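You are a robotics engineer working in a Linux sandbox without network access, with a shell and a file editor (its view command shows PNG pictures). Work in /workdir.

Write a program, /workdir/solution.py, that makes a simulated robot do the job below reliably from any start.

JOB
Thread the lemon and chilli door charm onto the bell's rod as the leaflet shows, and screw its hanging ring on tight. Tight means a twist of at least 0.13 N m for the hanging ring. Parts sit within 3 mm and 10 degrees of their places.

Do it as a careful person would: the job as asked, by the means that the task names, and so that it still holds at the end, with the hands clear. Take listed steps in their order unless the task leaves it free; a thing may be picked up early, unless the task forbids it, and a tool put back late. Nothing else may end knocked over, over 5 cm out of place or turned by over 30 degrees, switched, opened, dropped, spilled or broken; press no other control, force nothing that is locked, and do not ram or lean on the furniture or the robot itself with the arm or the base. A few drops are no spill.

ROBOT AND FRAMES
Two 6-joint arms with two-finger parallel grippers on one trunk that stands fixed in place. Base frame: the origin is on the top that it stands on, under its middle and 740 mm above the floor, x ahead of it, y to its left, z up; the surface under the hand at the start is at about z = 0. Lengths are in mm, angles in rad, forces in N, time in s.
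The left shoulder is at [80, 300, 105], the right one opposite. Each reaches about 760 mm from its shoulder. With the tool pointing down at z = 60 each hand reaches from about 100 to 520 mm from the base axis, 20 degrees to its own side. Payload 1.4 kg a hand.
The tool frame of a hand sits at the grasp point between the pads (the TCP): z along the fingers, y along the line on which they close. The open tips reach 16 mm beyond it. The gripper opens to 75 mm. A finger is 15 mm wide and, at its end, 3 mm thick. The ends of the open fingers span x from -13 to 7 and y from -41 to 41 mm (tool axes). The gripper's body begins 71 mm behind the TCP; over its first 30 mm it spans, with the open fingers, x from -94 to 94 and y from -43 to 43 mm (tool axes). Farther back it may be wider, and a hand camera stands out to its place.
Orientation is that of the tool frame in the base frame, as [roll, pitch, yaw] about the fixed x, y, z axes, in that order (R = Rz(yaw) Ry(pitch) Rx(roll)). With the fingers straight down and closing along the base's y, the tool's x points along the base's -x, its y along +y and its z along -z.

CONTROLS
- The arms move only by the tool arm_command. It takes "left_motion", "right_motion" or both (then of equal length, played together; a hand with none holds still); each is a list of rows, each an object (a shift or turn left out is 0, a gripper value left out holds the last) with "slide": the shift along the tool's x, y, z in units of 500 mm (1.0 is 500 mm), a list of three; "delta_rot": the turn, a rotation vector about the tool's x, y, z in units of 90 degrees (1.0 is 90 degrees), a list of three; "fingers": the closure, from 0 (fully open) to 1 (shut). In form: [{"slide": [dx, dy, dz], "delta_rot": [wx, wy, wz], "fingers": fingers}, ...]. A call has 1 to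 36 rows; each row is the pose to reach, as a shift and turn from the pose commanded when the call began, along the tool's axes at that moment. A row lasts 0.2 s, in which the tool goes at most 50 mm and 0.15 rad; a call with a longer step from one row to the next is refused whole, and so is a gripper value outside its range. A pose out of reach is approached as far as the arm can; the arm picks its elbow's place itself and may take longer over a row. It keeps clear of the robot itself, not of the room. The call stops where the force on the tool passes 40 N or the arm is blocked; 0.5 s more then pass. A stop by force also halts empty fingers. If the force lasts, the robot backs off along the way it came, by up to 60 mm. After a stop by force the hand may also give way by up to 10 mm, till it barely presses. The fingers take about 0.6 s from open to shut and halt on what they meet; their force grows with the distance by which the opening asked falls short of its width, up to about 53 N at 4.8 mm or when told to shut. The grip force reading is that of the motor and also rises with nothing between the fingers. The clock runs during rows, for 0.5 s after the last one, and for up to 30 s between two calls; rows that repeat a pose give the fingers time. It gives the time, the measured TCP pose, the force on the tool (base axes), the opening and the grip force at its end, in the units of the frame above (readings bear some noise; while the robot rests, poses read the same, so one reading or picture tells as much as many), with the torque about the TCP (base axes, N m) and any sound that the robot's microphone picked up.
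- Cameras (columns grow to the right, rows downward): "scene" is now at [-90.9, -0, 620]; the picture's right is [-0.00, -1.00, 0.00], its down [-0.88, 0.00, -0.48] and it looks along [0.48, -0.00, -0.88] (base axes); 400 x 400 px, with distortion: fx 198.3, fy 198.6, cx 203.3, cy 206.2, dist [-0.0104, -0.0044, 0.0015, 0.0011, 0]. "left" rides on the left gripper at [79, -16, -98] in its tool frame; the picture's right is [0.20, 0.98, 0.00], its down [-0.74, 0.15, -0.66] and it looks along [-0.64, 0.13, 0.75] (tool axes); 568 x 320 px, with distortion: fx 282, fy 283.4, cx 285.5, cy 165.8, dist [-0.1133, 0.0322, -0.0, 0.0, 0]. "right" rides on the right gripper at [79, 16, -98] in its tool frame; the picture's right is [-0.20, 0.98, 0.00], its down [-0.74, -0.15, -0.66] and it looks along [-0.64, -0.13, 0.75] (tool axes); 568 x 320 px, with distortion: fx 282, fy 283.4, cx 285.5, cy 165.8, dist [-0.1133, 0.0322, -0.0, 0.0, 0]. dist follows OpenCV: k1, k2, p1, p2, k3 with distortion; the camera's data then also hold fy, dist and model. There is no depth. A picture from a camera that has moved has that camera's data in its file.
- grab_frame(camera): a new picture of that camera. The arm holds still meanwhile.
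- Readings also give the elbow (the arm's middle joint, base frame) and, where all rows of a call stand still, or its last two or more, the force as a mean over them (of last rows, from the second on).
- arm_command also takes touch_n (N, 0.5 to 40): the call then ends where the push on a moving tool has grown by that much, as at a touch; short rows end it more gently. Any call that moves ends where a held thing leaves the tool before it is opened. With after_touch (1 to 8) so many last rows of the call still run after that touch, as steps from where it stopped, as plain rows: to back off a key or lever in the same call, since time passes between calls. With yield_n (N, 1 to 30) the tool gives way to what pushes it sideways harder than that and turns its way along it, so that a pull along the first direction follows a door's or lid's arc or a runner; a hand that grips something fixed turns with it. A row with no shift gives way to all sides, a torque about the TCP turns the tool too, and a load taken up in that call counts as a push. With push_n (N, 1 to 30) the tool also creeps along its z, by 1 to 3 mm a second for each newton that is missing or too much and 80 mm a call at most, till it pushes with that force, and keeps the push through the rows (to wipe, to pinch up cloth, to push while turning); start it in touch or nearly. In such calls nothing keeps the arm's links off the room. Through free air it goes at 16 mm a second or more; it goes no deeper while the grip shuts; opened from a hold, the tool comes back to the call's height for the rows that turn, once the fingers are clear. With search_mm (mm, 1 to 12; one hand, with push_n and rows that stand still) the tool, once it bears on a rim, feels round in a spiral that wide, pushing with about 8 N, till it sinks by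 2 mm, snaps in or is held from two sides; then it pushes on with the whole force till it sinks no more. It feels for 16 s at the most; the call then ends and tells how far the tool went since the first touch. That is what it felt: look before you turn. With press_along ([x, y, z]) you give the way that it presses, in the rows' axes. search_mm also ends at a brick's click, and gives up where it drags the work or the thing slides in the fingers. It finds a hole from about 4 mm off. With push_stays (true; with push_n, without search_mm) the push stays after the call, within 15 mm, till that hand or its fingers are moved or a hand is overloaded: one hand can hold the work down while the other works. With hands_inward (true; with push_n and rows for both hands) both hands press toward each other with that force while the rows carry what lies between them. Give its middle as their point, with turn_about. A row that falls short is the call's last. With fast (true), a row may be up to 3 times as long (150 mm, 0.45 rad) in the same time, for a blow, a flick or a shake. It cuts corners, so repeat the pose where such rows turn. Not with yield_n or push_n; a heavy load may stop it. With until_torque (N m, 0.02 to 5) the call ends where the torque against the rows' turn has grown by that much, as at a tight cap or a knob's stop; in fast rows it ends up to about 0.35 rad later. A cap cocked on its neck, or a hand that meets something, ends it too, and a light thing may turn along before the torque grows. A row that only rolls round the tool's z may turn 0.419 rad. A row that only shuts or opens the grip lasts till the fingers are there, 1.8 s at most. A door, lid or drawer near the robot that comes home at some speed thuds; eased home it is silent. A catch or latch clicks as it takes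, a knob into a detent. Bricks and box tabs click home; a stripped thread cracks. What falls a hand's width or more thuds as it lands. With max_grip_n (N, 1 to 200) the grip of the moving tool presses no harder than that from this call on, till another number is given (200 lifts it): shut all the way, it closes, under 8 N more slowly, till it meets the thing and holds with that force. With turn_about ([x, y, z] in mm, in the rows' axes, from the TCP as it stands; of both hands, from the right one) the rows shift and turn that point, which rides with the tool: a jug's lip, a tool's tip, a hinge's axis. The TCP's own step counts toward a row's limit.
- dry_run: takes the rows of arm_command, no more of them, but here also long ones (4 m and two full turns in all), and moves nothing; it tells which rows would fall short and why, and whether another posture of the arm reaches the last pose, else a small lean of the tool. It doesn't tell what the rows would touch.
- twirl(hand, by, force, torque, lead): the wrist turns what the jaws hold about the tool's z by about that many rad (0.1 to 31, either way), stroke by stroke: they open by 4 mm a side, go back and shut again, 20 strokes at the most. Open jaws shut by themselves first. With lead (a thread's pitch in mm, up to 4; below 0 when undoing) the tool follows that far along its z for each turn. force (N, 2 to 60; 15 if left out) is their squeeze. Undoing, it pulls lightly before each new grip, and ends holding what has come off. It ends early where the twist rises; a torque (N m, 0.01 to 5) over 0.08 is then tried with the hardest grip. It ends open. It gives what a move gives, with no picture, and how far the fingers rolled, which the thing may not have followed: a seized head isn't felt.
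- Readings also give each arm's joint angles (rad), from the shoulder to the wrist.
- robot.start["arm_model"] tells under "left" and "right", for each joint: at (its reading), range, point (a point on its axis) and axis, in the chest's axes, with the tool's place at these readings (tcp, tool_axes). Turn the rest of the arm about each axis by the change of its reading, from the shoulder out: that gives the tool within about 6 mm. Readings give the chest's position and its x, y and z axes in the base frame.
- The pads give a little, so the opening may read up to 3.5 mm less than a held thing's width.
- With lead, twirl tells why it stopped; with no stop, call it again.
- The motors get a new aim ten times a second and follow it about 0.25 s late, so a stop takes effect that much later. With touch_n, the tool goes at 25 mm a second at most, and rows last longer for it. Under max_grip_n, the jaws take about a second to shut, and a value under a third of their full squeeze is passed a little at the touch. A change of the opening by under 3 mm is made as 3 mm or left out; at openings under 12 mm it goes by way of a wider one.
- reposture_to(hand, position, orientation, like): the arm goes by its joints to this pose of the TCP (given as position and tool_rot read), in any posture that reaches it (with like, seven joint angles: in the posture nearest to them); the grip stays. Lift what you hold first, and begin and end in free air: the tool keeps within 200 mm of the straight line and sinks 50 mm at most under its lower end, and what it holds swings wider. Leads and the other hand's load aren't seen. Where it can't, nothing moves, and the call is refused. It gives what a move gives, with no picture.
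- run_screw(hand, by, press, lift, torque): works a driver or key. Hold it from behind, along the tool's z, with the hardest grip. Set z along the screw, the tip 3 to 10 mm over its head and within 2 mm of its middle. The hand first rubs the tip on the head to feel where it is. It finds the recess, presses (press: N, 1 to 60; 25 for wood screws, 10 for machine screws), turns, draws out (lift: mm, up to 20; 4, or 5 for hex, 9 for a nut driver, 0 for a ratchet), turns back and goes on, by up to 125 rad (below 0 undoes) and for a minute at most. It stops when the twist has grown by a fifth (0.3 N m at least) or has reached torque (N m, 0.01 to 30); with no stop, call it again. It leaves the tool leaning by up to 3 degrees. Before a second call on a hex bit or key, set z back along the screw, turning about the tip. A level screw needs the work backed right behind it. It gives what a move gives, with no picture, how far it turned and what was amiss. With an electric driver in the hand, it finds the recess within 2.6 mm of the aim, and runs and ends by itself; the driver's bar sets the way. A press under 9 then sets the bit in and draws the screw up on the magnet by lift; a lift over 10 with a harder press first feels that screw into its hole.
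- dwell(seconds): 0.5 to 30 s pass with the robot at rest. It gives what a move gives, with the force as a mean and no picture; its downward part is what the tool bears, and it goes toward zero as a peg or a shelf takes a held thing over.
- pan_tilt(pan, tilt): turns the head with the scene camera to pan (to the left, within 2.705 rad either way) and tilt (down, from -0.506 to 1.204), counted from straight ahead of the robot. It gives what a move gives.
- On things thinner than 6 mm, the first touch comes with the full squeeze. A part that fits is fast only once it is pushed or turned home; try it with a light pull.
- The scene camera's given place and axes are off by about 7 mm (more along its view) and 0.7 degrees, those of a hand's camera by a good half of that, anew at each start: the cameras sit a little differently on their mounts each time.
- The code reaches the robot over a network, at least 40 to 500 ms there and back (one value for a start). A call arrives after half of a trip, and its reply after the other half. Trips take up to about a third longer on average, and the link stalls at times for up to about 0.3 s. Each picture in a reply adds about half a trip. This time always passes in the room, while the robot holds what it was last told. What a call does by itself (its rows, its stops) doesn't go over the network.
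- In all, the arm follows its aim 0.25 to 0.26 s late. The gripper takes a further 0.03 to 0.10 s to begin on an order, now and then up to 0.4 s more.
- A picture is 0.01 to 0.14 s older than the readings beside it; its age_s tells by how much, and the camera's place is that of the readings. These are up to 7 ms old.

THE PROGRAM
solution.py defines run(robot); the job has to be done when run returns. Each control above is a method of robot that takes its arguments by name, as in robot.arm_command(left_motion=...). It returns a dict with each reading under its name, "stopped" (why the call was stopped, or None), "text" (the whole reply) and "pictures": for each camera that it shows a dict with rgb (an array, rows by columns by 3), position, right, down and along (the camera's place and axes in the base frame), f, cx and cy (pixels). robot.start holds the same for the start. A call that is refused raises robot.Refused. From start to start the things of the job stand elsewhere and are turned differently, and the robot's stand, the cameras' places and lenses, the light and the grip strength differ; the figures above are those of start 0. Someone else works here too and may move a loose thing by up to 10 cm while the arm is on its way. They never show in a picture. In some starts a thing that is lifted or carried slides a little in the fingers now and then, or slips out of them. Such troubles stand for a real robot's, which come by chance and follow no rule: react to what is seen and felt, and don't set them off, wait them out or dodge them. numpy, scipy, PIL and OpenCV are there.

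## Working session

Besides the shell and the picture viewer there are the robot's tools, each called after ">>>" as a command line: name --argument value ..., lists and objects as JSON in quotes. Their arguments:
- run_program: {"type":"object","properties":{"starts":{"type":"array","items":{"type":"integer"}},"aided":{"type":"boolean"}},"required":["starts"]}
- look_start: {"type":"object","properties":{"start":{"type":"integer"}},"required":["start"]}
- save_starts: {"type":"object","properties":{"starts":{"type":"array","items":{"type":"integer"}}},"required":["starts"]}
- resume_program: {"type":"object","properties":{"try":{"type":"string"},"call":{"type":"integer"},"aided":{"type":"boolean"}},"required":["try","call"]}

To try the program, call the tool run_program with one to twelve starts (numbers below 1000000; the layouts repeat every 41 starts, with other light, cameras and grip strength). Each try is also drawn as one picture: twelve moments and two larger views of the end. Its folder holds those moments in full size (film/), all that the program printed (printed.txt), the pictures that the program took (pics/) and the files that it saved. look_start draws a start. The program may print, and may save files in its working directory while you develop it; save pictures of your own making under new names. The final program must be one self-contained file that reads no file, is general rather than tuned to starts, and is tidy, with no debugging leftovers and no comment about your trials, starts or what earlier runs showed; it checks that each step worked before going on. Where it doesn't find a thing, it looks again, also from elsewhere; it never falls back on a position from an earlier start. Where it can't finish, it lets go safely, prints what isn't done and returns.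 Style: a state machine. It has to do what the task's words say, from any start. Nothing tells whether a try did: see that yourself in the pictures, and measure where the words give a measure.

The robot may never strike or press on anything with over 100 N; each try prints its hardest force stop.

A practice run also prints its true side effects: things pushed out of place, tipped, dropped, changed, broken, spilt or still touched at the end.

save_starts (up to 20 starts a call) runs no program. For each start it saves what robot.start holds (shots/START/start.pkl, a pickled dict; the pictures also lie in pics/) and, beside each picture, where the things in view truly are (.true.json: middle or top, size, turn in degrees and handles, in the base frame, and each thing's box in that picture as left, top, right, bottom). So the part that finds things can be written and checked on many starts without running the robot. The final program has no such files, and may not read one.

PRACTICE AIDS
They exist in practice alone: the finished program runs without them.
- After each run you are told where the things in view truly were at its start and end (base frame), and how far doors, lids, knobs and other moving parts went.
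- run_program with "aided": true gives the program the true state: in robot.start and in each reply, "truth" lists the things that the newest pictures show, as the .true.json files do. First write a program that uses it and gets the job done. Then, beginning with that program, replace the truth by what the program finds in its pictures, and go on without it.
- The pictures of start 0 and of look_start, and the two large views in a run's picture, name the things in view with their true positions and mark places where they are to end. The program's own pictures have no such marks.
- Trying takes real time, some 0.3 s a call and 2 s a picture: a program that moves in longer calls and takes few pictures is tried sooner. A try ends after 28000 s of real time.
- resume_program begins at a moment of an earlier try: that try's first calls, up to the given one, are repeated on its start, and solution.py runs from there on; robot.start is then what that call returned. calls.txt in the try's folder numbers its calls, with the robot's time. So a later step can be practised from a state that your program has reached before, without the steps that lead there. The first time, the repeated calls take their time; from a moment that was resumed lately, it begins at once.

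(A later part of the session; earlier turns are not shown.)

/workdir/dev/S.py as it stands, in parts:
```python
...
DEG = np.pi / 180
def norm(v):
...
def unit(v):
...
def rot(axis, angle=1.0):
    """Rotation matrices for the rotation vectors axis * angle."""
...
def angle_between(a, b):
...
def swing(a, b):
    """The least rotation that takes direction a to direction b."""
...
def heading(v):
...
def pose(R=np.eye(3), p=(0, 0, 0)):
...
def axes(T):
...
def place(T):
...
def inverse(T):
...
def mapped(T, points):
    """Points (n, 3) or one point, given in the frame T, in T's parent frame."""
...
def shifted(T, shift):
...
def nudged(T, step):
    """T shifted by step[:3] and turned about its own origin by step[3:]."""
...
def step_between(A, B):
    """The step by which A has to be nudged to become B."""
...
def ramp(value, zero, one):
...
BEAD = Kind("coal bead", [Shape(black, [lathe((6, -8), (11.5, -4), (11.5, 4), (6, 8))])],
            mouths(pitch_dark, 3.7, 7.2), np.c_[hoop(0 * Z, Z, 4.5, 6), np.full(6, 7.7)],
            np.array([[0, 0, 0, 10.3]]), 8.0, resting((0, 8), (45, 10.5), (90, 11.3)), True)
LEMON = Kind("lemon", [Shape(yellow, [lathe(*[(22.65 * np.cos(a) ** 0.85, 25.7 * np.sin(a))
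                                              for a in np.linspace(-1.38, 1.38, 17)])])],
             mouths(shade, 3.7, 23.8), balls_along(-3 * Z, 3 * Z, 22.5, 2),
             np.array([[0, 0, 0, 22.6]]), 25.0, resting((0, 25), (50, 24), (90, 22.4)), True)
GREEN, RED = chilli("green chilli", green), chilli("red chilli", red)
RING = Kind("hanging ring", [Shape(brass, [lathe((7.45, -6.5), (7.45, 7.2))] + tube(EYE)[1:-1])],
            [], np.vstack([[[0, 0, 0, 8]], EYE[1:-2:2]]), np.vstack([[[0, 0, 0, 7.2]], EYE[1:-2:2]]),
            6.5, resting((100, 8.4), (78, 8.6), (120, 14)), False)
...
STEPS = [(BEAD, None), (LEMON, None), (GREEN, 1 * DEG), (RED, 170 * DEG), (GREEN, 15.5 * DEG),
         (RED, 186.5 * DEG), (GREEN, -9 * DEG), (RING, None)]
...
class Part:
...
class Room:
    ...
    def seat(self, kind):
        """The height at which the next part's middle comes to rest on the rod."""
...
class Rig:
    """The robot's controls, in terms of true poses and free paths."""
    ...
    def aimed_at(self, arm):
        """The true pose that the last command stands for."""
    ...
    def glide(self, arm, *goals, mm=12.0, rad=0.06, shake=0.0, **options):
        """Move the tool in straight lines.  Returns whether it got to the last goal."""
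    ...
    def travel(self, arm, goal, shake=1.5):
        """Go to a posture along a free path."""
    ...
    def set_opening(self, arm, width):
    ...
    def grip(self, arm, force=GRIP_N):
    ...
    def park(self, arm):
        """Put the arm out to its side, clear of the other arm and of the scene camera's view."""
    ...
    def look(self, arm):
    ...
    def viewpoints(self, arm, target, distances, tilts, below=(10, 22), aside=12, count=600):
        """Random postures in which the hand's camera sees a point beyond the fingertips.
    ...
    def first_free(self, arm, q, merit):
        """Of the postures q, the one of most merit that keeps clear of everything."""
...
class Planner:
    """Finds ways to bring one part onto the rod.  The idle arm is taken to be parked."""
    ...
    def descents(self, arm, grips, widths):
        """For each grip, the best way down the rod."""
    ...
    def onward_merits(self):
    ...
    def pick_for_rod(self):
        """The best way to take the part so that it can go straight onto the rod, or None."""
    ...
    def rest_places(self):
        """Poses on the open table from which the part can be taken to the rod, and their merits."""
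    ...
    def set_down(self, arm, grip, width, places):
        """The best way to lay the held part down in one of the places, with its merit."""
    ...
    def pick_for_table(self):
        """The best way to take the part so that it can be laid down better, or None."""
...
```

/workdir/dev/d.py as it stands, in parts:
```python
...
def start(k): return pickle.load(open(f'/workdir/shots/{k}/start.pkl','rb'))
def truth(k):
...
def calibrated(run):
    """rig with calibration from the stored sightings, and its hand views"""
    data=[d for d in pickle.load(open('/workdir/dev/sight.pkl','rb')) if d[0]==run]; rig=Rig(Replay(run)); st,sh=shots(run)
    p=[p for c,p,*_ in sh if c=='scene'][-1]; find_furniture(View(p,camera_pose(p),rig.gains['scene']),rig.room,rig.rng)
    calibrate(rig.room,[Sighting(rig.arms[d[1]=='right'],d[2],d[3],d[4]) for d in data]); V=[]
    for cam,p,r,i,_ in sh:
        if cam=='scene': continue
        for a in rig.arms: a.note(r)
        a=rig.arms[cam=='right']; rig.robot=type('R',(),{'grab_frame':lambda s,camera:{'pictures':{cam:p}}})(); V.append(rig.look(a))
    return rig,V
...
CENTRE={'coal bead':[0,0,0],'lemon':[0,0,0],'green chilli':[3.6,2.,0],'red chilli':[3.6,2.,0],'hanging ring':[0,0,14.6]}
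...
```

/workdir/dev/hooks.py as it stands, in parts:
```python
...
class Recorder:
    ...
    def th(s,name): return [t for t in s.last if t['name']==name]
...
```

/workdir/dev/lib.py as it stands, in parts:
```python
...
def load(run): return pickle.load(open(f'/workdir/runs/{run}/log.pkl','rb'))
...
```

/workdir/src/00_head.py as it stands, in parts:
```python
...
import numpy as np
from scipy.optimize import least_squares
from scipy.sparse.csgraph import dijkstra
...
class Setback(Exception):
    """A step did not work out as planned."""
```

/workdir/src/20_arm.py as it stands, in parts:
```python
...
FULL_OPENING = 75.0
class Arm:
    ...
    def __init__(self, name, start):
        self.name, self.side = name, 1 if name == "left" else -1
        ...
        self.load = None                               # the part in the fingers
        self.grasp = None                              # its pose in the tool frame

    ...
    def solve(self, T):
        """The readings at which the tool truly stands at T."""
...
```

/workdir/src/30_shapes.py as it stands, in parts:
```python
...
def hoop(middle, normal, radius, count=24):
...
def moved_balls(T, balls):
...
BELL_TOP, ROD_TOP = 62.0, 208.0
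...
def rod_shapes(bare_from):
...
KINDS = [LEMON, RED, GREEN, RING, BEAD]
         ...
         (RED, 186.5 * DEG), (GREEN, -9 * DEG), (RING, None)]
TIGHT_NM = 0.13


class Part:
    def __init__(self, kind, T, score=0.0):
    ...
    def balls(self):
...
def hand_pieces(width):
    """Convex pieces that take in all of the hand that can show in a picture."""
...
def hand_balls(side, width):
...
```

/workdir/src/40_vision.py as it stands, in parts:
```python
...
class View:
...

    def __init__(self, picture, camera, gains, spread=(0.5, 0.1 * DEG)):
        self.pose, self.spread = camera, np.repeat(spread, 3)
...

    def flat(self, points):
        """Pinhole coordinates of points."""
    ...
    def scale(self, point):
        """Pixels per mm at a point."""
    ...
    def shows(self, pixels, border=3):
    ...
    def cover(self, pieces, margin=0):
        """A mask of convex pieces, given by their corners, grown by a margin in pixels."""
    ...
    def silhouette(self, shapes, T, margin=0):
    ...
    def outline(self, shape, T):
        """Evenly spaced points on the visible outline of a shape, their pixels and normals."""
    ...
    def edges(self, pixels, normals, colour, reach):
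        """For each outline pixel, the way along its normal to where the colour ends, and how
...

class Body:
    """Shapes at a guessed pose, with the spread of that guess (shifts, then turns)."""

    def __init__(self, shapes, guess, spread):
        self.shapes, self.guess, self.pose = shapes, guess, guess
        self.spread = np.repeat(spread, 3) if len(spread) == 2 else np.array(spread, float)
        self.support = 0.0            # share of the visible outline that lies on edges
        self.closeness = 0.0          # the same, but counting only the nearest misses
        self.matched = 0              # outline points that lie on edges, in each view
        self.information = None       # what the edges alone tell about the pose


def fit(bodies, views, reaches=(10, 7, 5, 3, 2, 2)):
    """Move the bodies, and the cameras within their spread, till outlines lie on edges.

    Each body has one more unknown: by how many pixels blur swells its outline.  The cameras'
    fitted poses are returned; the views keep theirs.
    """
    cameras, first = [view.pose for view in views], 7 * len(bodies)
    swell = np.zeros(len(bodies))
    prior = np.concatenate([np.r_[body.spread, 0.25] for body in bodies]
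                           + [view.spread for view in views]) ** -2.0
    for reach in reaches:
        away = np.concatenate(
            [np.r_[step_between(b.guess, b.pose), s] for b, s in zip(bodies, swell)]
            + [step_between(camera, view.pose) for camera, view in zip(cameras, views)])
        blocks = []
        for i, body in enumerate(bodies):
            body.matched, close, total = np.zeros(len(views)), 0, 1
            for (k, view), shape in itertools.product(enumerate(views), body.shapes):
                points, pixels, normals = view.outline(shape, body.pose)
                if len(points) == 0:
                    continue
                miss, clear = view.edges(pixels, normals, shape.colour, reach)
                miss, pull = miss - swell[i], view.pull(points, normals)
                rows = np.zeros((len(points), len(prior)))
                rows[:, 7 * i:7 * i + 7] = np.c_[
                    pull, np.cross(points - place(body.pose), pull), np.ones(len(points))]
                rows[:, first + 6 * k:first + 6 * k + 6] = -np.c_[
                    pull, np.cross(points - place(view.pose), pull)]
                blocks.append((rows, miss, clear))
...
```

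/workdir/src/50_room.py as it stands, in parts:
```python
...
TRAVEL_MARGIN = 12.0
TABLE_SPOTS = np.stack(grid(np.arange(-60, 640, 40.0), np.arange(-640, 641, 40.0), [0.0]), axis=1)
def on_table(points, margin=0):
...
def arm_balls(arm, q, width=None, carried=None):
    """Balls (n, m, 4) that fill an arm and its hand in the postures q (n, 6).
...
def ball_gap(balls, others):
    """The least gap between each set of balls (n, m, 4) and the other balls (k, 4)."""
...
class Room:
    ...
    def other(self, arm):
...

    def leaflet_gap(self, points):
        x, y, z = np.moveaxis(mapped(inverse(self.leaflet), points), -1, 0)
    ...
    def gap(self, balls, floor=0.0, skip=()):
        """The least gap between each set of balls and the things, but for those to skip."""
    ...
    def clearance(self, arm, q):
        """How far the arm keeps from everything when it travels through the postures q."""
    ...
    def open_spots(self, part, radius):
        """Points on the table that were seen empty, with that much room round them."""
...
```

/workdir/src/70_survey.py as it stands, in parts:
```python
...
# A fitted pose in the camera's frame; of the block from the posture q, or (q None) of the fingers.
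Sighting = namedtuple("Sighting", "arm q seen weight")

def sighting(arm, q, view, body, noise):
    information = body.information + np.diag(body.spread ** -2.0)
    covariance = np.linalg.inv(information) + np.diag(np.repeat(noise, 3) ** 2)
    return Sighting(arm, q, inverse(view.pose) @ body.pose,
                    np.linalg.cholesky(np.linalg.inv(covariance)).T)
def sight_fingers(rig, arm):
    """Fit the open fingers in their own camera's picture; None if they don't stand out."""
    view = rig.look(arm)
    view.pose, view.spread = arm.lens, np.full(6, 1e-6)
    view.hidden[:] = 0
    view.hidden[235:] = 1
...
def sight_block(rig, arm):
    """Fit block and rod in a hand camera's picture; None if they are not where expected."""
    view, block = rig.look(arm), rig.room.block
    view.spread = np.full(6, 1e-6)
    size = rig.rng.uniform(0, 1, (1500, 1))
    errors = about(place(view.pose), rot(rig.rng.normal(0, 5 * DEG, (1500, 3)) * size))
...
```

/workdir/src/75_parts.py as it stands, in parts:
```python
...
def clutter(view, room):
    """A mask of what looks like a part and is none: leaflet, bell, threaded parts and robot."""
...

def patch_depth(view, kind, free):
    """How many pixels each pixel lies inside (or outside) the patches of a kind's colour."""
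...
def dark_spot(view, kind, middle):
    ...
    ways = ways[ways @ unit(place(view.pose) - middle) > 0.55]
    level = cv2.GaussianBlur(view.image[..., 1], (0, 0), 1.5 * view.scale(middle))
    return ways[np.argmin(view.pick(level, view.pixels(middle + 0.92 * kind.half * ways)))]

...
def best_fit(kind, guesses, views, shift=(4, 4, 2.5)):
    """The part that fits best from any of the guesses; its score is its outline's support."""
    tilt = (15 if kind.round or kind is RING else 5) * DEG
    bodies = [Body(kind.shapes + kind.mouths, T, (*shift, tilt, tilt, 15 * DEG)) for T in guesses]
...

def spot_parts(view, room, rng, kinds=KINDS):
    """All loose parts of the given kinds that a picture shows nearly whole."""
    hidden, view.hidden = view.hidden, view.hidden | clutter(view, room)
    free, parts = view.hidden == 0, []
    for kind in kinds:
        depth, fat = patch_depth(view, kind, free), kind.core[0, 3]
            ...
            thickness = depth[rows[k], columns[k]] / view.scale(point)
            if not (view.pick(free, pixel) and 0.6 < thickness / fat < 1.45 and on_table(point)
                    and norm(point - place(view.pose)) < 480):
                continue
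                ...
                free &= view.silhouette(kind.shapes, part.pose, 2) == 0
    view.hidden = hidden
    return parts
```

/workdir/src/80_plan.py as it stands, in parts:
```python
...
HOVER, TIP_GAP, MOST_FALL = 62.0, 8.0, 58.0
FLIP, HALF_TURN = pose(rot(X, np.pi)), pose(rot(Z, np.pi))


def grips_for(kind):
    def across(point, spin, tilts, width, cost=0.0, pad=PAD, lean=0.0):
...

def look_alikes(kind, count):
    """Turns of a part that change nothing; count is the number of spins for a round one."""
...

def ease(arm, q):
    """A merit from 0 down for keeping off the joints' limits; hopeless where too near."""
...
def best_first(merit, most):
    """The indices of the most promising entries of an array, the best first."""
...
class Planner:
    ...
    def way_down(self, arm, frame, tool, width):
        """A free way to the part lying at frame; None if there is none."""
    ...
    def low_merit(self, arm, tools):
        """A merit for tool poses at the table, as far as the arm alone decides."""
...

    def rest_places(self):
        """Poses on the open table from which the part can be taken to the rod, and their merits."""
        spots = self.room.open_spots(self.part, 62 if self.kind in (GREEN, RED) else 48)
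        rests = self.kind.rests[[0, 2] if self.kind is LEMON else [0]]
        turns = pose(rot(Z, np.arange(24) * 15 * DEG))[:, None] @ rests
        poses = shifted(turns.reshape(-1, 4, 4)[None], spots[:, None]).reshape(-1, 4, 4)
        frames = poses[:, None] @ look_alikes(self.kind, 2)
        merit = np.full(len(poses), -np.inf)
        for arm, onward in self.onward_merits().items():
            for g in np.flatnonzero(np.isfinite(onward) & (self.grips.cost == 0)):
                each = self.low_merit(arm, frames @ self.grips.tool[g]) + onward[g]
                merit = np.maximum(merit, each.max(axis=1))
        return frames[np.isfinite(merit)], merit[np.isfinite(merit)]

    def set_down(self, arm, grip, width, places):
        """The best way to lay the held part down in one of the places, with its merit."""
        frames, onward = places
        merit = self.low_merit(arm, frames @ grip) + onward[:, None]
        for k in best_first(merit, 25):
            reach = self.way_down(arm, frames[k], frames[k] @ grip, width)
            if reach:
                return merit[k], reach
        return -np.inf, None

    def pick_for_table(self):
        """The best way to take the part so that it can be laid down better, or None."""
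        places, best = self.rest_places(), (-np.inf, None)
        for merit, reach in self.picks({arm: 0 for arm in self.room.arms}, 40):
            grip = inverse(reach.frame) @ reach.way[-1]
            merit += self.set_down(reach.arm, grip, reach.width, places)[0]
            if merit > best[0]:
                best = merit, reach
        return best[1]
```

```bash
cd /workdir/dev && cat >> d.py <<'EOF'
class Stub:
    Refused=Exception
    def __init__(s,k): s.start=start(k)
def flat(t): return pose(rot(Z,t['yaw']*DEG),[*t['centre'][:2],0])
def truth_room(k,seed=0):
    rig=Rig(Stub(k)); room=rig.room; T=truth(k); rng=np.random.default_rng(seed)
    room.block=room.rod=flat(th(T,'threading block')[0]); room.board=flat(th(T,'lemon board')[0]); room.tray=flat(th(T,'chilli tray')[0]); room.leaflet=flat(th(T,'charm leaflet')[0]); room.seen[:]=True
    for name,kind in(('coal bead',BEAD),('resin lemon',LEMON)):
        for t in th(T,name): room.loose.append(Part(kind,pose(rot(Z,rng.uniform(0,7))@rot(X,t['tilt']*DEG),t['centre'])))
    for t in th(T,'hanging ring'):
        P=pose(rot(Z,t['yaw']*DEG)@rot(X,t['tilt']*DEG),t['centre'])@pose(p=-14.6*Z); room.loose.append(Part(RING,P))
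    for t in th(T,'resin chilli'):
        l=mapped(inverse(room.tray),t['centre']); isred=t['centre'][2]>10 and min(abs(l[1]-2),abs(l[1]-45))<6
        room.loose.append(Part(RED if isred else GREEN,pose(rot(Z,t['yaw']*DEG),t['centre'])@pose(p=-np.array(CENTRE['red chilli']))))
    return rig
def azt(T): return f"az{heading(T[:3,1])/DEG-90:.0f} t{np.arctan2(-T[2,0],-T[2,2])/DEG:.0f} r{np.arcsin(T[2,1])/DEG:.0f}"
EOF
cat > t10.py <<'EOF'
from d import *
import sys
for k in map(int,sys.argv[1:]):
    rig=truth_room(k); room=rig.room; print('layout',k,place(room.rod))
    for kind,yaw in STEPS:
        c=[p for p in room.loose if p.kind is kind]
        if not c: room.threaded.append(Part(kind,shifted(room.rod,room.seat(kind)*Z))); continue
        part=c[0]; t=time.time(); P=Planner(room,part,yaw); t1=time.time()-t; r=P.pick_for_rod(); s=f'  {kind.name[:5]} '
        s+='/'.join(str(int(np.isfinite(m).sum())) for m in P.onward_merits().values())
        if r is None:
            r=P.pick_for_table()
            if r is None: s+=' NO TABLE PLAN'
            else:
                m,d=P.set_down(r.arm,inverse(r.frame)@r.way[-1],r.width,P.rest_places()); s+=f' via {r.arm.name} {azt(r.way[-1])} w{r.width} -> {place(d.frame).round()} {azt(d.way[-1])} m{m:.1f};'
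                part.pose=d.frame; r=P.pick_for_rod()
        if r is None: s+=' NO PLAN'
        else:
            g=inverse(r.frame)@r.way[-1]; d=P.descents(r.arm,[g],[r.width])[0]
            s+=f' {r.arm.name} {azt(r.way[-1])} w{r.width}+{r.opening-r.width:.0f} -> '+(f'{azt(d.top@g)} fall {d.top[2,3]-d.depth-room.seat(kind):.0f} m{d.merit:.1f}' if d.top is not None else 'LOST')
        print(s,f'[{t1:.1f} {time.time()-t:.1f}s]'); room.loose.remove(part); room.threaded.append(Part(kind,pose(axes(room.rod)@rot(Z,yaw or 0),place(room.rod)+room.seat(kind)*Z)))
EOF
python t10.py 10 0 3 7
```

```text
layout 10 [236. -10.   0.]
  coal  19/19 left az-60 t50 r0 w23.0+16 -> az-60 t50 r0 fall 36 m-1.2 [0.9 2.3s]
  lemon 24/25 left az45 t30 r0 w45.0+16 -> az-60 t30 r0 fall 34 m-1.2 [0.8 1.0s]
  green 6/6 right az-264 t30 r0 w16.6+16 -> az-269 t30 r0 fall 0 m-0.7 [0.1 0.3s]
  red c 5/6 via right az85 t5 r0 w16.6 -> [  60. -520.    7.] az-180 t5 r0 m-0.6; right az0 t25 r0 w16.6+16 -> az80 t25 r0 fall 0 m-0.6 [0.1 2.5s]
  green 6/5 via right az-94 t-5 r0 w16.6 -> [100.  80.   7.] az75 t-5 r0 m-0.4; left az-105 t25 r0 w16.6+16 -> az-74 t25 r0 fall 0 m-0.4 [0.1 6.2s]
  red c 6/5 via right az-266 t-0 r0 w16.6 -> [100.  40.   7.] az-15 t-0 r0 m-0.7; NO PLAN [0.1 7.6s]
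  green 5/6 right az-86 t25 r0 w16.6+16 -> az81 t25 r0 fall 0 m-0.7 [0.1 0.2s]
  hangi 87/90 left az19 t-6 r3 w29.8+16 -> az-30 t75 r20 fall 0 m-0.1 [2.0 5.2s]
layout 0 [236. -10.   0.]
  coal  19/19 left az-15 t19 r-0 w23.0+6 -> az-60 t60 r-0 fall 0 m-0.0 [0.8 3.6s]
  lemon 24/25 left az45 t30 r0 w45.0+16 -> az-60 t30 r0 fall 34 m-1.2 [0.8 1.0s]
  green 6/6 right az-264 t30 r0 w16.6+16 -> az-269 t30 r0 fall 0 m-0.7 [0.1 0.3s]
  red c 5/6 via right az85 t5 r0 w16.6 -> [ 100. -480.    7.] az15 t5 r0 m-0.6; right az-165 t25 r0 w16.6+16 -> az80 t25 r0 fall 0 m-0.6 [0.1 2.5s]
  green 6/5 left az-76 t25 r0 w16.6+16 -> az-74 t25 r0 fall 0 m-0.4 [0.1 0.4s]
  red c 6/5 via right az-266 t-0 r0 w16.6 -> [100.  80.   7.] az-15 t-0 r0 m-0.7; left az-15 t20 r0 w16.6+16 -> az-84 t20 r0 fall 0 m-2.2 [0.1 6.8s]
  green 5/6 right az-86 t25 r0 w16.6+16 -> az81 t25 r0 fall 0 m-0.7 [0.1 0.2s]
  hangi 84/90 NO TABLE PLAN NO PLAN [2.0 7.0s]
layout 3 [245. -52.   0.]
  coal  20/20 left az-45 t50 r0 w23.0+16 -> az-60 t50 r0 fall 36 m-1.2 [0.8 1.4s]
  lemon 25/25 left az-135 t30 r0 w45.0+16 -> az-60 t30 r0 fall 34 m-1.2 [0.8 1.0s]
  green 5/0 left az-52 t40 r0 w16.6+16 -> az-44 t40 r0 fall 0 m-0.4 [0.1 0.2s]
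  red c 5/0 via right az-50 t5 r0 w16.6 -> [ 100. -120.    7.] az90 t5 r0 m-0.5; left az-90 t25 r0 w16.6+16 -> az-55 t25 r0 fall 0 m-0.5 [0.1 2.2s]
  green 5/0 via right az-49 t5 r0 w16.6 -> [ 100. -120.    7.] az-255 t5 r0 m-1.2; NO PLAN [0.1 2.4s]
  red c 5/0 via right az-41 t5 r0 w16.6 -> [ 100. -120.    7.] az90 t5 r0 m-0.9; left az-90 t30 r0 w16.6+16 -> az-39 t30 r0 fall 0 m-0.5 [0.1 1.8s]
  green 5/0 via right az-41 t5 r0 w16.6 -> [ 100. -120.    7.] az-255 t5 r0 m-0.5; NO PLAN [0.1 2.2s]
  hangi 103/78 left az-105 t-5 r-0 w29.8+16 -> az-60 t95 r-0 fall 0 m-0.0 [1.9 2.1s]
layout 7 [286. 140.   0.]
  coal  20/18 left az-45 t50 r0 w23.0+16 -> az-30 t50 r0 fall 36 m-1.3 [0.8 1.6s]
  lemon 25/20 left az-255 t30 r0 w45.0+16 -> az-30 t30 r0 fall 34 m-1.3 [0.7 0.8s]
  green 4/2 right az-264 t40 r0 w16.6+16 -> az-269 t40 r0 fall 0 m-0.9 [0.1 0.2s]
  red c 0/3 via right az85 t5 r0 w16.6 -> [ 220. -320.    7.] az-255 t5 r0 m-1.7; right az-75 t35 r0 w16.6+16 -> az80 t35 r0 fall 0 m-1.0 [0.1 2.1s]
  green 6/1 via right az86 t5 r0 w16.6 -> [140.  80.   7.] az-15 t5 r0 m-1.5; left az-15 t30 r0 w16.6+16 -> az-74 t30 r0 fall 0 m-1.2 [0.1 3.3s]
  red c 6/2 via right az-266 t5 r0 w16.6 -> [140.  40.   7.] az-30 t5 r0 m-2.3; left az-30 t35 r0 w16.6+16 -> az-84 t35 r0 fall 0 m-1.6 [0.1 3.4s]
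  green 0/3 via right az-266 t-0 r0 w16.6 -> [ 260. -520.    7.] az-150 t-0 r0 m-1.8; right az30 t35 r0 w16.6+16 -> LOST [0.1 2.7s]
  hangi 74/97 via left az-130 t-21 r-17 w14.9 -> [140. 440.   8.] az-206 t-1 r-20 m-1.0; left az-210 t-10 r-0 w29.8+16 -> az-15 t90 r0 fall 0 m-0.0 [1.8 7.2s]
```

```bash
cd /workdir && python - <<'EOF'
s=open('src/40_vision.py').read()
a=s.index('class Body:')
s=s[:a]+'''class Body:
    """Shapes at a guessed pose, with that guess's spread (shifts, then turns) along given axes."""

    def __init__(self, shapes, guess, spread, along=np.eye(3)):
        self.shapes, self.guess, self.pose = shapes, guess, guess
        spread = np.repeat(spread, 3) if len(spread) == 2 else np.array(spread, float)
        frame = block_diag(along, along)
        self.prior = frame / spread ** 2 @ frame.T
        self.support = 0.0            # share of the visible outline that lies on edges
        self.closeness = 0.0          # the same, counting only the nearest misses
        self.matched = 0              # outline points that lie on edges, in each view
        self.information = None       # what the edges alone tell about the pose


def fit(bodies, views, reaches=(10, 7, 5, 3, 2, 2)):
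    """Move the bodies, and the cameras within their spread, till outlines lie on edges.

    Earlier bodies hide later ones.  Each has one more unknown: by how many pixels blur swells
    its outline.  The cameras' fitted poses are returned; the views keep theirs.
    """
    cameras, first = [view.pose for view in views], 7 * len(bodies)
    masks = [view.hidden for view in views]
    swell = np.zeros(len(bodies))
    prior = block_diag(*[block_diag(body.prior, 0.25 ** -2) for body in bodies],
                       *[np.diag(view.spread ** -2.0) for view in views])
    for reach in reaches:
        away = np.concatenate(
            [np.r_[step_between(b.guess, b.pose), s] for b, s in zip(bodies, swell)]
            + [step_between(camera, view.pose) for camera, view in zip(cameras, views)])
        blocks = []
        for i, body in enumerate(bodies):
            body.matched, close, total = np.zeros(len(views)), 0, 1
            for (k, view), shape in itertools.product(enumerate(views), body.shapes):
                points, pixels, normals = view.outline(shape, body.pose)
                if len(points) == 0:
                    continue
                miss, clear = view.edges(pixels, normals, shape.colour, reach)
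                miss, pull = miss - swell[i], view.pull(points, normals)
                rows = np.zeros((len(points), len(prior)))
                rows[:, 7 * i:7 * i + 7] = np.c_[
                    pull, np.cross(points - place(body.pose), pull), np.ones(len(points))]
                rows[:, first + 6 * k:first + 6 * k + 6] = -np.c_[
                    pull, np.cross(points - place(view.pose), pull)]
                blocks.append((rows, miss, clear))
                body.matched[k] += np.sum(ramp(clear, 0.1, 0.4) * ramp(np.abs(miss), 1.6, 0.8))
                close += np.sum(ramp(clear, 0.1, 0.4) / (1 + (miss / 0.5) ** 2))
                total += len(points)
            body.support, body.closeness = body.matched.sum() / total, close / total
            if body is not bodies[-1]:
                for view in views:
                    view.hidden = view.hidden | view.silhouette(body.shapes, body.pose, 2)
        for view, mask in zip(views, masks):
            view.hidden = mask
        if not blocks:
            break
        rows, miss, clear = (np.concatenate(column) for column in zip(*blocks))
        step = np.zeros(len(prior))
        for width in (0.7 * reach, 0.45 * reach, 0.3 * reach):
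            weight = clear / (1 + ((miss - rows @ step) / width) ** 2) ** 2 / max(1, width) ** 2
            normal = (rows.T * weight) @ rows
            step = np.linalg.solve(normal + prior, rows.T @ (weight * miss) - prior @ away)
        swell += step[6:first:7]
        for i, body in enumerate(bodies):
            own = slice(7 * i, 7 * i + 6)
            body.pose, body.information = nudged(body.pose, step[own]), normal[own, own]
        for view, own in zip(views, step[first:].reshape(-1, 6)):
            view.pose = nudged(view.pose, own)
    fitted = [view.pose for view in views]
    for view, camera in zip(views, cameras):
        view.pose = camera
    return fitted
'''
s=s.replace("def __init__(self, picture, camera, gains, spread=(0.5, 0.1 * DEG)):","def __init__(self, picture, camera, gains, spread=(0.9, 0.25 * DEG)):")
s=s.replace('''    def flat(self, points):''','''    def pin(self):
        """Take this camera's pose as exact: what is fitted is then placed relative to it."""
        self.spread = np.full(6, 1e-5)
        return self

    def flat(self, points):''')
open('src/40_vision.py','w').write(s)
s=open('src/00_head.py').read()
s=s.replace("from scipy.optimize","from scipy.linalg import block_diag\nfrom scipy.optimize")
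open('src/00_head.py','w').write(s)
s=open('src/70_survey.py').read()
s=s.replace('''    information = body.information + np.diag(body.spread ** -2.0)
    covariance = np.linalg.inv(information) + np.diag''','''    covariance = np.linalg.inv(body.information + body.prior) + np.diag''')
s=s.replace('''    view = rig.look(arm)
    view.pose, view.spread = arm.lens, np.full(6, 1e-6)
''','''    view = rig.look(arm).pin()
    view.pose = arm.lens
''')
s=s.replace('''    view, block = rig.look(arm), rig.room.block
    view.spread = np.full(6, 1e-6)
''','''    view, block = rig.look(arm).pin(), rig.room.block
''')
s=s.replace('"arm q seen weight")','"arm q view seen weight")').replace("return Sighting(arm, q, inverse","return Sighting(arm, q, view, inverse")
open('src/70_survey.py','w').write(s)

s=open('src/75_parts.py').read()
s=s.replace('''    level = cv2.GaussianBlur(view.image[..., 1], (0, 0), 1.5 * view.scale(middle))
    return ways[np.argmin(view.pick(level, view.pixels(middle + 0.92 * kind.half * ways)))]''','''    level, scale = np.log(view.image[..., 1] + 0.05), view.scale(middle)
    level = cv2.GaussianBlur(level, (0, 0), 1.5 * scale)
    dip = cv2.morphologyEx(level, cv2.MORPH_BLACKHAT, np.ones((2 * int(4.5 * scale) + 1,) * 2))
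    return ways[np.argmax(view.pick(dip, view.pixels(middle + 0.92 * kind.half * ways)))]''')
s=s.replace("tilt = (15 if kind.round or kind is RING else 5) * DEG","tilt = (15 if kind.round or kind is RING else 3) * DEG")
s=s.replace('''            if not (view.pick(free, pixel) and 0.6 < thickness / fat < 1.45 and on_table(point)
                    and norm(point - place(view.pose)) < 480):''','''            if not (view.pick(free, pixel) and 0.6 < thickness / fat < 1.45
                    and well_seen(view, point)):''')
s=s.replace('''def patch_depth(''','''def well_seen(view, points):
    """Whether points on the table lie near enough and are seen steeply enough."""
    sight = place(view.pose) - points
    return on_table(points) & (norm(sight) < 400) & (unit(sight)[..., 2] > 0.5)


def patch_depth(''')
s=s.replace('''def spot_parts(view, room, rng, kinds=KINDS):
    """All loose parts of the given kinds that a picture shows nearly whole."""
    hidden, view.hidden = view.hidden, view.hidden | clutter(view, room)
    free, parts = view.hidden == 0, []
    for kind in kinds:''','''def spot_parts(view, room, rng):
    """All loose parts that a picture shows nearly whole."""
    free, parts = view.hidden == 0, []
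    for kind in KINDS:''')
s=s.replace('''    view.hidden = hidden
    return parts
''','''    return parts


def colour_shows(view, part):
    """Whether a picture has a part's colour where the part is taken to lie."""
    reach = part.kind.core[0, 3] / 2 if part.kind.round else 1.5
    points = mapped(part.pose, part.kind.core[:, :3])[:, None] + hoop(0 * Z, Z, reach, 6)
    return part.kind.shapes[0].colour(view.pick(view.image, view.pixels(points))).mean() > 0.3


def levelled(part):
    """A part's pose, set straight if it lies nearly as it would on a flat top."""
    up = part.pose[2, :3]
    rests = part.kind.rests[:1] @ look_alikes(part.kind, 1)
    best = rests[np.argmax(rests[:, 2, :3] @ up), 2, :3]
    if angle_between(best, up) > (9 if part.kind.round else 4) * DEG:
        return part.pose
    return part.pose @ pose(swing(best, up))


class Scout:
    """Keeps track of the loose parts with the hands' cameras."""

    def __init__(self, rig):
        self.rig, self.room = rig, rig.room

    def peer(self, target, distances, tilts=(-10, 15), merit=lambda sight: -2 * sight[:, 2]):
        """Look at a point with the nearer hand that can; merit rates the lines of sight."""
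        for arm in sorted(self.room.arms, key=lambda arm: -arm.side * (target[1] - 20)):
            self.rig.park(self.room.other(arm))
            q = self.rig.viewpoints(arm, target, distances, tilts, (12, 20), 15, 1000)
            sight = unit(target - place(arm.tool(q) @ arm.lens))
            q = self.rig.first_free(arm, q, merit(sight) - 0.15 * norm(q - arm.q))
            if q is not None:
                self.rig.travel(arm, q)
                view = self.rig.look(arm)
                return view, self.take_stock(view)
        return None, []

    def take_stock(self, view):
        """Bring the list of loose parts up to date with a picture; returns the parts seen."""
        room = self.room
        view.hidden = view.hidden | clutter(view, room)
        found = spot_parts(view, room, self.rig.rng)

        def in_view(points):
            return well_seen(view, points) & view.shows(view.pixels(points), 1)

        def outdated(part):
            if any(new.kind is part.kind and norm(place(new.pose) - place(part.pose)) < 16
                   for new in found):
                return True
            return in_view(part.balls()[:, :3]).all() and not colour_shows(view, part)

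        room.loose = [part for part in room.loose if not outdated(part)] + found
        room.seen |= in_view(TABLE_SPOTS[:, None] + hoop(8 * Z, Z, 35, 6)).all(axis=1)
        return found

    def search(self, kind, near):
        """Look over the table, outward from a point, till a part of that kind is known."""
        room = self.room
        left = room.gap(np.c_[TABLE_SPOTS + 40 * Z, 0 * TABLE_SPOTS[:, 0]][:, None]) > 5
        for _ in range(24):
            known = [part for part in room.loose if part.kind is kind]
            if known:
                return known
            if not (left & ~room.seen).any():
                break
            spot = np.argmin(np.where(left & ~room.seen, norm(TABLE_SPOTS - near), np.inf))
            left[spot] = False
            self.peer(TABLE_SPOTS[spot], (270, 340), (-10, 25))
        room.seen[:] = False
        raise Setback(f"no {kind.name} is in sight")

    def inspect(self, part):
        """Measure a part in close pictures from different sides; returns it as measured."""
        kind, views, guesses, sights = part.kind, [], [], []

        def merit(sight):
            value = -1.0 * sight[:, 2]
            if sights:
                value += 2 * np.minimum(angle_between(sight[:, None], np.array(sights)).min(1), 0.8)
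            if kind.round:
                value += 2 * ramp(np.abs(sight @ part.pose[:3, 2]), 0.4, 0.7)
            return value

        for _ in range(4):
            middle = part.balls()[:, :3].mean(axis=0)
            view, found = self.peer(middle, (190, 240), (-10, 32), merit)
            if view is None:
                break
            sights.append(unit(middle - place(view.pose)))
            same = [new for new in found
                    if new.kind is kind and norm(place(new.pose) - place(part.pose)) < 25]
            if same:
                part = same[0]
                views.append(view)
                guesses.append(part.pose)
            elif part not in self.room.loose:
                break
            if same and len(views) >= 2:
                joint = best_fit(kind, guesses, views[-3:])
                if joint.score > 0.7:
                    part.pose, part.score = levelled(joint), joint.score
                    return part
        self.room.forget(part)
        raise Setback(f"the {kind.name} could not be measured")
''')
open('src/75_parts.py','w').write(s)

s=open('src/50_room.py').read()
s=s.replace('''    def leaflet_gap(''','''    def forget(self, part):
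        """Drop a part from the list; the table round it has to be looked at anew."""
        self.loose = [other for other in self.loose if other is not part]
        self.seen &= norm(TABLE_SPOTS - place(part.pose)) > 160

    def leaflet_gap(''')
open('src/50_room.py','w').write(s)

s=open('src/80_plan.py').read()
a=s.index('def look_alikes'); b=s.index('def ease')
la=s[a:b]; s=s[:a]+s[b:]
s=s.replace("FLIP, HALF_TURN = pose(rot(X, np.pi)), pose(rot(Z, np.pi))\n","")
a=s.index('    def rest_places'); b=s.index('    def pick_for_table')
s=s[:a]+'''    def rest_places(self):
        """Poses on the open table from which the part may go to the rod: frames and merits."""
        spots = self.room.open_spots(self.part, 62 if self.kind in (GREEN, RED) else 48)
        rests = self.kind.rests[[0, 2] if self.kind is LEMON else [0]]
        turns = pose(rot(Z, np.arange(24) * 15 * DEG))[:, None] @ rests
        poses = shifted(turns.reshape(-1, 4, 4)[None], spots[:, None]).reshape(-1, 4, 4)
        frames = poses[:, None] @ look_alikes(self.kind, 2)
        ways = [(arm, g, onward[g]) for arm, onward in self.onward_merits().items()
                for g in np.flatnonzero(np.isfinite(onward) & (self.grips.cost == 0))]
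        merit = np.array([self.low_merit(arm, frames @ self.grips.tool[g]) + onward
                          for arm, g, onward in ways]).reshape(len(ways), *frames.shape[:2])
        checked = {}

        def leads_on(k):
            if k not in checked:
                checked[k] = any(self.way_down(ways[w][0], frames[k, f],
                                               frames[k, f] @ self.grips.tool[ways[w][1]],
                                               self.grips.width[ways[w][1]])
                                 for w, f in best_first(merit[:, k], 1))
            return checked[k]

        return frames, merit.max(axis=(0, 2), initial=-np.inf), leads_on

    def set_down(self, arm, grip, width, places):
        """The best way to lay the held part down in one of the places, with its merit."""
        frames, onward, leads_on = places
        merit, hopeful = np.full(frames.shape[:2], -np.inf), np.isfinite(onward)
        way = norm(place(frames[hopeful]) - place(self.part.pose))
        merit[hopeful] = (self.low_merit(arm, frames[hopeful] @ grip) + onward[hopeful, None]
                          - way / 800)
        for k in best_first(merit, 40):
            reach = leads_on(k[0]) and self.way_down(arm, frames[k], frames[k] @ grip, width)
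            if reach:
                return merit[k], reach
        return -np.inf, None

'''+s[b:]
open('src/80_plan.py','w').write(s)
s=open('src/30_shapes.py').read()
s=s.replace('''class Part:''','''FLIP, HALF_TURN = pose(rot(X, np.pi)), pose(rot(Z, np.pi))


'''+la+'''class Part:''').replace("TIGHT_NM = 0.13\n\n\nFLIP","TIGHT_NM = 0.13\nFLIP")
open('src/30_shapes.py','w').write(s)
s=open('dev/d.py').read()
s=s.replace("Sighting(rig.arms[d[1]=='right'],d[2],d[3],d[4])","Sighting(rig.arms[d[1]=='right'],d[2],None,d[3],d[4])")
open('dev/d.py','w').write(s)
EOF
cat > src/85_hands.py <<'EOF'
# ------------------------------------------------------------------------------ handling parts

IN_HAND = (2.5, 0.4, 2.5, 2.5 * DEG, 7 * DEG, 2.5 * DEG)      # spread of a grasp, in tool axes
LOW_SHAKE = np.array([1.0, 1.0, 0.3])


class Lost(Setback):
    """The part is no longer in the fingers."""


class Hands:
    """Picks parts up, lays them down and threads them."""

    def __init__(self, rig, scout):
        self.rig, self.scout, self.room = rig, scout, rig.room

    def go_down(self, arm, near, goal):
        """Lower the tool to a goal close over the table."""
        if not self.rig.glide(arm, near, goal, mm=8, shake=LOW_SHAKE):
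            self.rig.glide(arm, near)
            raise Setback(f"the {arm.name} hand met something on its way down")
        miss = place(goal) - place(arm.tool())
        if norm(miss) > 0.9:
            self.rig.glide(arm, shifted(self.rig.aimed_at(arm), np.clip(miss, -2, 2)),
                           shake=0.6 * LOW_SHAKE)

    def pick(self, part, reach):
        rig, arm, kind = self.rig, reach.arm, part.kind
        rig.park(self.room.other(arm))
        rig.travel(arm, arm.solve(reach.way[0]))
        rig.set_opening(arm, reach.opening)
        view = rig.look(arm).pin()
        body = Body(kind.shapes + kind.mouths, reach.frame, (3, 3, 1, 0.005, 0.005, 2 * DEG))
        fit([body], [view], (8, 6, 4, 3, 2))
        shift = body.pose @ inverse(reach.frame)
        if body.support < 0.55 or norm(place(body.pose) - place(reach.frame)) > 7:
            self.room.forget(part)
            self.scout.take_stock(view)
            raise Setback(f"the {kind.name} is not where it lay")
        above, near, goal = shift @ reach.way
        self.go_down(arm, near, goal)
        rig.grip(arm)
        if not -5 < arm.width - reach.width < 2:
            rig.set_opening(arm, reach.opening)
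            rig.glide(arm, near, above)
            self.room.forget(part)
            raise Setback(f"the fingers did not close on the {kind.name}")
        miss = (place(goal) - place(arm.tool())) @ axes(goal)
        arm.grasp = shifted(inverse(goal) @ body.pose, miss * [1, 0, 1])
        arm.load, arm.held_width = part, arm.width
        self.room.loose.remove(part)
        rig.glide(arm, near, above, mm=8)
        self.check_load(arm)

    def check_load(self, arm):
        if arm.width < arm.held_width - 4:
            raise Lost(f"the {arm.load.kind.name} slipped out of the fingers")

    def held_body(self, arm, slide=np.zeros(6)):
        guess = arm.tool() @ nudged(arm.grasp, slide)
        return Body(arm.load.kind.shapes + arm.load.kind.mouths, guess, IN_HAND, axes(arm.tool()))

    def measure_grasp(self, arm):
        """See in the hand's own camera how the part sits in the fingers."""
        self.check_load(arm)
        view, bodies = self.rig.look(arm).pin(), []
        for x, z, pitch in [(0, 0, 0), *itertools.product((-5, 5), (-4, 5), (-0.3, 0, 0.3))]:
            bodies.append(self.held_body(arm, np.array([x, 0, z, 0, pitch, 0])))
            fit(bodies[-1:], [view], (10, 7, 5, 3, 2))
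            if bodies[-1].support > 0.75:
                break
        body = max(bodies, key=lambda body: body.support)
        if body.support > 0.5:
            arm.grasp = inverse(arm.tool()) @ body.pose
        return body.support

    def lay_down(self, reach):
        rig, arm, part = self.rig, reach.arm, reach.arm.load
        rig.travel(arm, arm.solve(reach.way[0]))
        self.measure_grasp(arm)
        above, near, goal = reach.way
        lowest = min(np.min(balls[:, 2] - balls[:, 3]) for balls in (
            moved_balls(goal @ arm.grasp, part.kind.balls),
            moved_balls(goal, hand_balls(arm.side, arm.width))))
        goal = shifted(goal, (0.7 - lowest) * Z)
        self.go_down(arm, near, goal)
        self.check_load(arm)
        part.pose, arm.load = arm.tool() @ arm.grasp, None
        self.room.loose.append(part)
        rig.set_opening(arm, reach.opening)
        rig.glide(arm, near, above)

    def post_watcher(self, arm, tools):
        """Put the other hand's camera where it sees the rod's top across the own camera's view."""
        rig, watcher = self.rig, self.room.other(arm)
        tip = mapped(self.room.rod, ROD_TOP * Z)
        rig.set_opening(watcher, FULL_OPENING)
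        q = rig.viewpoints(watcher, tip, (175, 250), (35, 70), (10, 18), 22, 4000)
        sight = tip - place(watcher.tool(q) @ watcher.lens)
        own = heading(tip - place(tools[0] @ arm.lens))
        merit = (np.abs(np.sin(heading(sight) - own)) - norm(sight) / 400
                 - 1.5 * np.abs(unit(sight)[:, 2] + 0.12))
        busy = arm_balls(arm, arm.solve(tools)).reshape(-1, 4)
        for (k,) in best_first(merit, 300):
            if (ball_gap(arm_balls(watcher, q[k, None]), busy)[0] > 22
                    and self.room.clearance(watcher, q[k, None])[0] > TRAVEL_MARGIN + 3):
                return rig.travel(watcher, q[k])
        raise Setback("there is no place from which to watch the rod")

    def sight_on_rod(self, arm, doubt):
        """Fit the held part and the rod in both hands' pictures, relative to the holding hand.

        The doubt is the spread of the rod's known place.
        """
        self.check_load(arm)
        room, watcher = self.room, self.room.other(arm)
        own, side = self.rig.look(arm).pin(), self.rig.look(watcher)
        side.spread, hidden = np.repeat([2, 0.4 * DEG], 3), side.hidden
        hand = [mapped(arm.tool(), piece) for piece in hand_pieces(arm.width)]
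        part = self.held_body(arm)
        rod = Body(rod_shapes(min(room.seat(BEAD), ROD_TOP - 9)), room.rod,
                   (doubt, doubt, doubt, 0.03 * DEG, 0.03 * DEG, 1e-4))
        for margin, reaches in ((6, (9, 7, 5, 4)), (2, (3, 2, 2))):
            side.hidden = hidden | side.cover(hand, margin)
            side.pose = fit([part, rod], [own, side], reaches)[1]
        self.debug = own, side, part, rod
        if part.support < 0.45 or rod.support < 0.4:
            raise Setback(f"the {arm.load.kind.name} and the rod don't show as expected")
        arm.grasp, room.rod = inverse(arm.tool()) @ part.pose, rod.pose
        return part.pose

    def over_rod(self, arm, top):
        """The tool's pose that holds the part upright over the rod, turned as in top."""
        spot = mapped(self.room.rod, (ROD_TOP + TIP_GAP + arm.load.kind.half) * Z)
        return pose(axes(top), spot) @ inverse(arm.grasp)

    def line_up(self, arm, descent):
        """Bring the part's hole right over the rod's tip."""
        rig, kind = self.rig, arm.load.kind
        tool = self.over_rod(arm, descent.top)
        aside = -24 * descent.top[:3, 1] if kind in (GREEN, RED) else 4 * Z
        rig.travel(arm, arm.solve(shifted(tool, aside)))
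        self.measure_grasp(arm)
        self.post_watcher(arm, shifted(tool, np.linspace(0, -descent.depth, 3)[:, None] * Z))
        self.sight_on_rod(arm, 2.5)
        for _ in range(5):
            wanted = self.over_rod(arm, descent.top)
            rig.glide(arm, nudged(rig.aimed_at(arm), step_between(arm.tool(), wanted)), mm=8,
                      shake=0.9)
            held = self.sight_on_rod(arm, 0.6)
            miss = mapped(held, -kind.half * Z) - mapped(self.room.rod, ROD_TOP * Z)
            if norm(miss[:2]) < 0.6 and angle_between(held[:3, 2], Z) < 2.5 * DEG:
                return
        if norm(miss[:2]) > 1.3:
            raise Setback(f"the {kind.name} could not be lined up with the rod")
EOF
sed -i 's/        self.grasp = None                              # its pose in the tool frame/&\n        self.held_width = None                         # the opening as it read when it was gripped/' src/20_arm.py
python build.py; cd dev; python t10.py 10 3
```

```text
layout 10 [236. -10.   0.]
  coal  19/19 left az-60 t50 r0 w23.0+16 -> az-60 t50 r0 fall 36 m-1.2 [0.9 2.2s]
  lemon 24/25 left az45 t30 r0 w45.0+16 -> az-60 t30 r0 fall 34 m-1.2 [0.8 1.0s]
  green 6/6 right az-264 t30 r0 w16.6+16 -> az-269 t30 r0 fall 0 m-0.7 [0.1 0.3s]
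  red c 5/6 via right az85 t5 r0 w16.6 -> [ 460. -200.    7.] az-240 t5 r0 m-0.7; right az-60 t25 r0 w16.6+16 -> az80 t25 r0 fall 0 m-0.6 [0.1 2.7s]
  green 6/5 via right az-94 t-5 r0 w16.6 -> [100. -80.   7.] az90 t-5 r0 m-0.6; left az-90 t25 r0 w16.6+16 -> az-74 t25 r0 fall 0 m-0.4 [0.1 4.2s]
  red c 6/5 via right az-86 t5 r0 w16.6 -> [100. -80.   7.] az90 t5 r0 m-1.0; left az-90 t25 r0 w16.6+16 -> az-84 t25 r0 fall 0 m-0.8 [0.1 4.1s]
  green 5/6 right az-86 t25 r0 w16.6+16 -> az81 t25 r0 fall 0 m-0.7 [0.1 0.2s]
  hangi 87/90 left az19 t-6 r3 w29.8+16 -> az-30 t75 r20 fall 0 m-0.1 [2.0 5.4s]
layout 3 [245. -52.   0.]
  coal  20/20 left az-45 t50 r0 w23.0+16 -> az-60 t50 r0 fall 36 m-1.2 [0.8 1.4s]
  lemon 25/25 left az-135 t30 r0 w45.0+16 -> az-60 t30 r0 fall 34 m-1.2 [0.8 1.0s]
  green 5/0 left az-52 t40 r0 w16.6+16 -> az-44 t40 r0 fall 0 m-0.4 [0.1 0.2s]
  red c 5/0 via right az-50 t5 r0 w16.6 -> [ 100. -120.    7.] az90 t5 r0 m-0.9; left az-90 t25 r0 w16.6+16 -> az-55 t25 r0 fall 0 m-0.5 [0.1 3.4s]
  green 5/0 via right az-49 t5 r0 w16.6 -> [ 100. -120.    7.] az90 t5 r0 m-1.5; left az-90 t30 r0 w16.6+16 -> az-30 t30 r0 fall 0 m-0.8 [0.1 2.1s]
  red c 5/0 via right az-41 t5 r0 w16.6 -> [ 100. -120.    7.] az90 t5 r0 m-1.3; left az-90 t30 r0 w16.6+16 -> az-39 t30 r0 fall 0 m-0.5 [0.1 1.9s]
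  green 5/0 via right az-41 t5 r0 w16.6 -> [ 100. -120.    7.] az90 t5 r0 m-1.0; left az-90 t25 r0 w16.6+16 -> az-54 t25 r0 fall 0 m-0.5 [0.1 3.3s]
  hangi 103/78 left az-105 t-5 r-0 w29.8+16 -> az-60 t95 r-0 fall 0 m-0.0 [2.0 2.3s]
```

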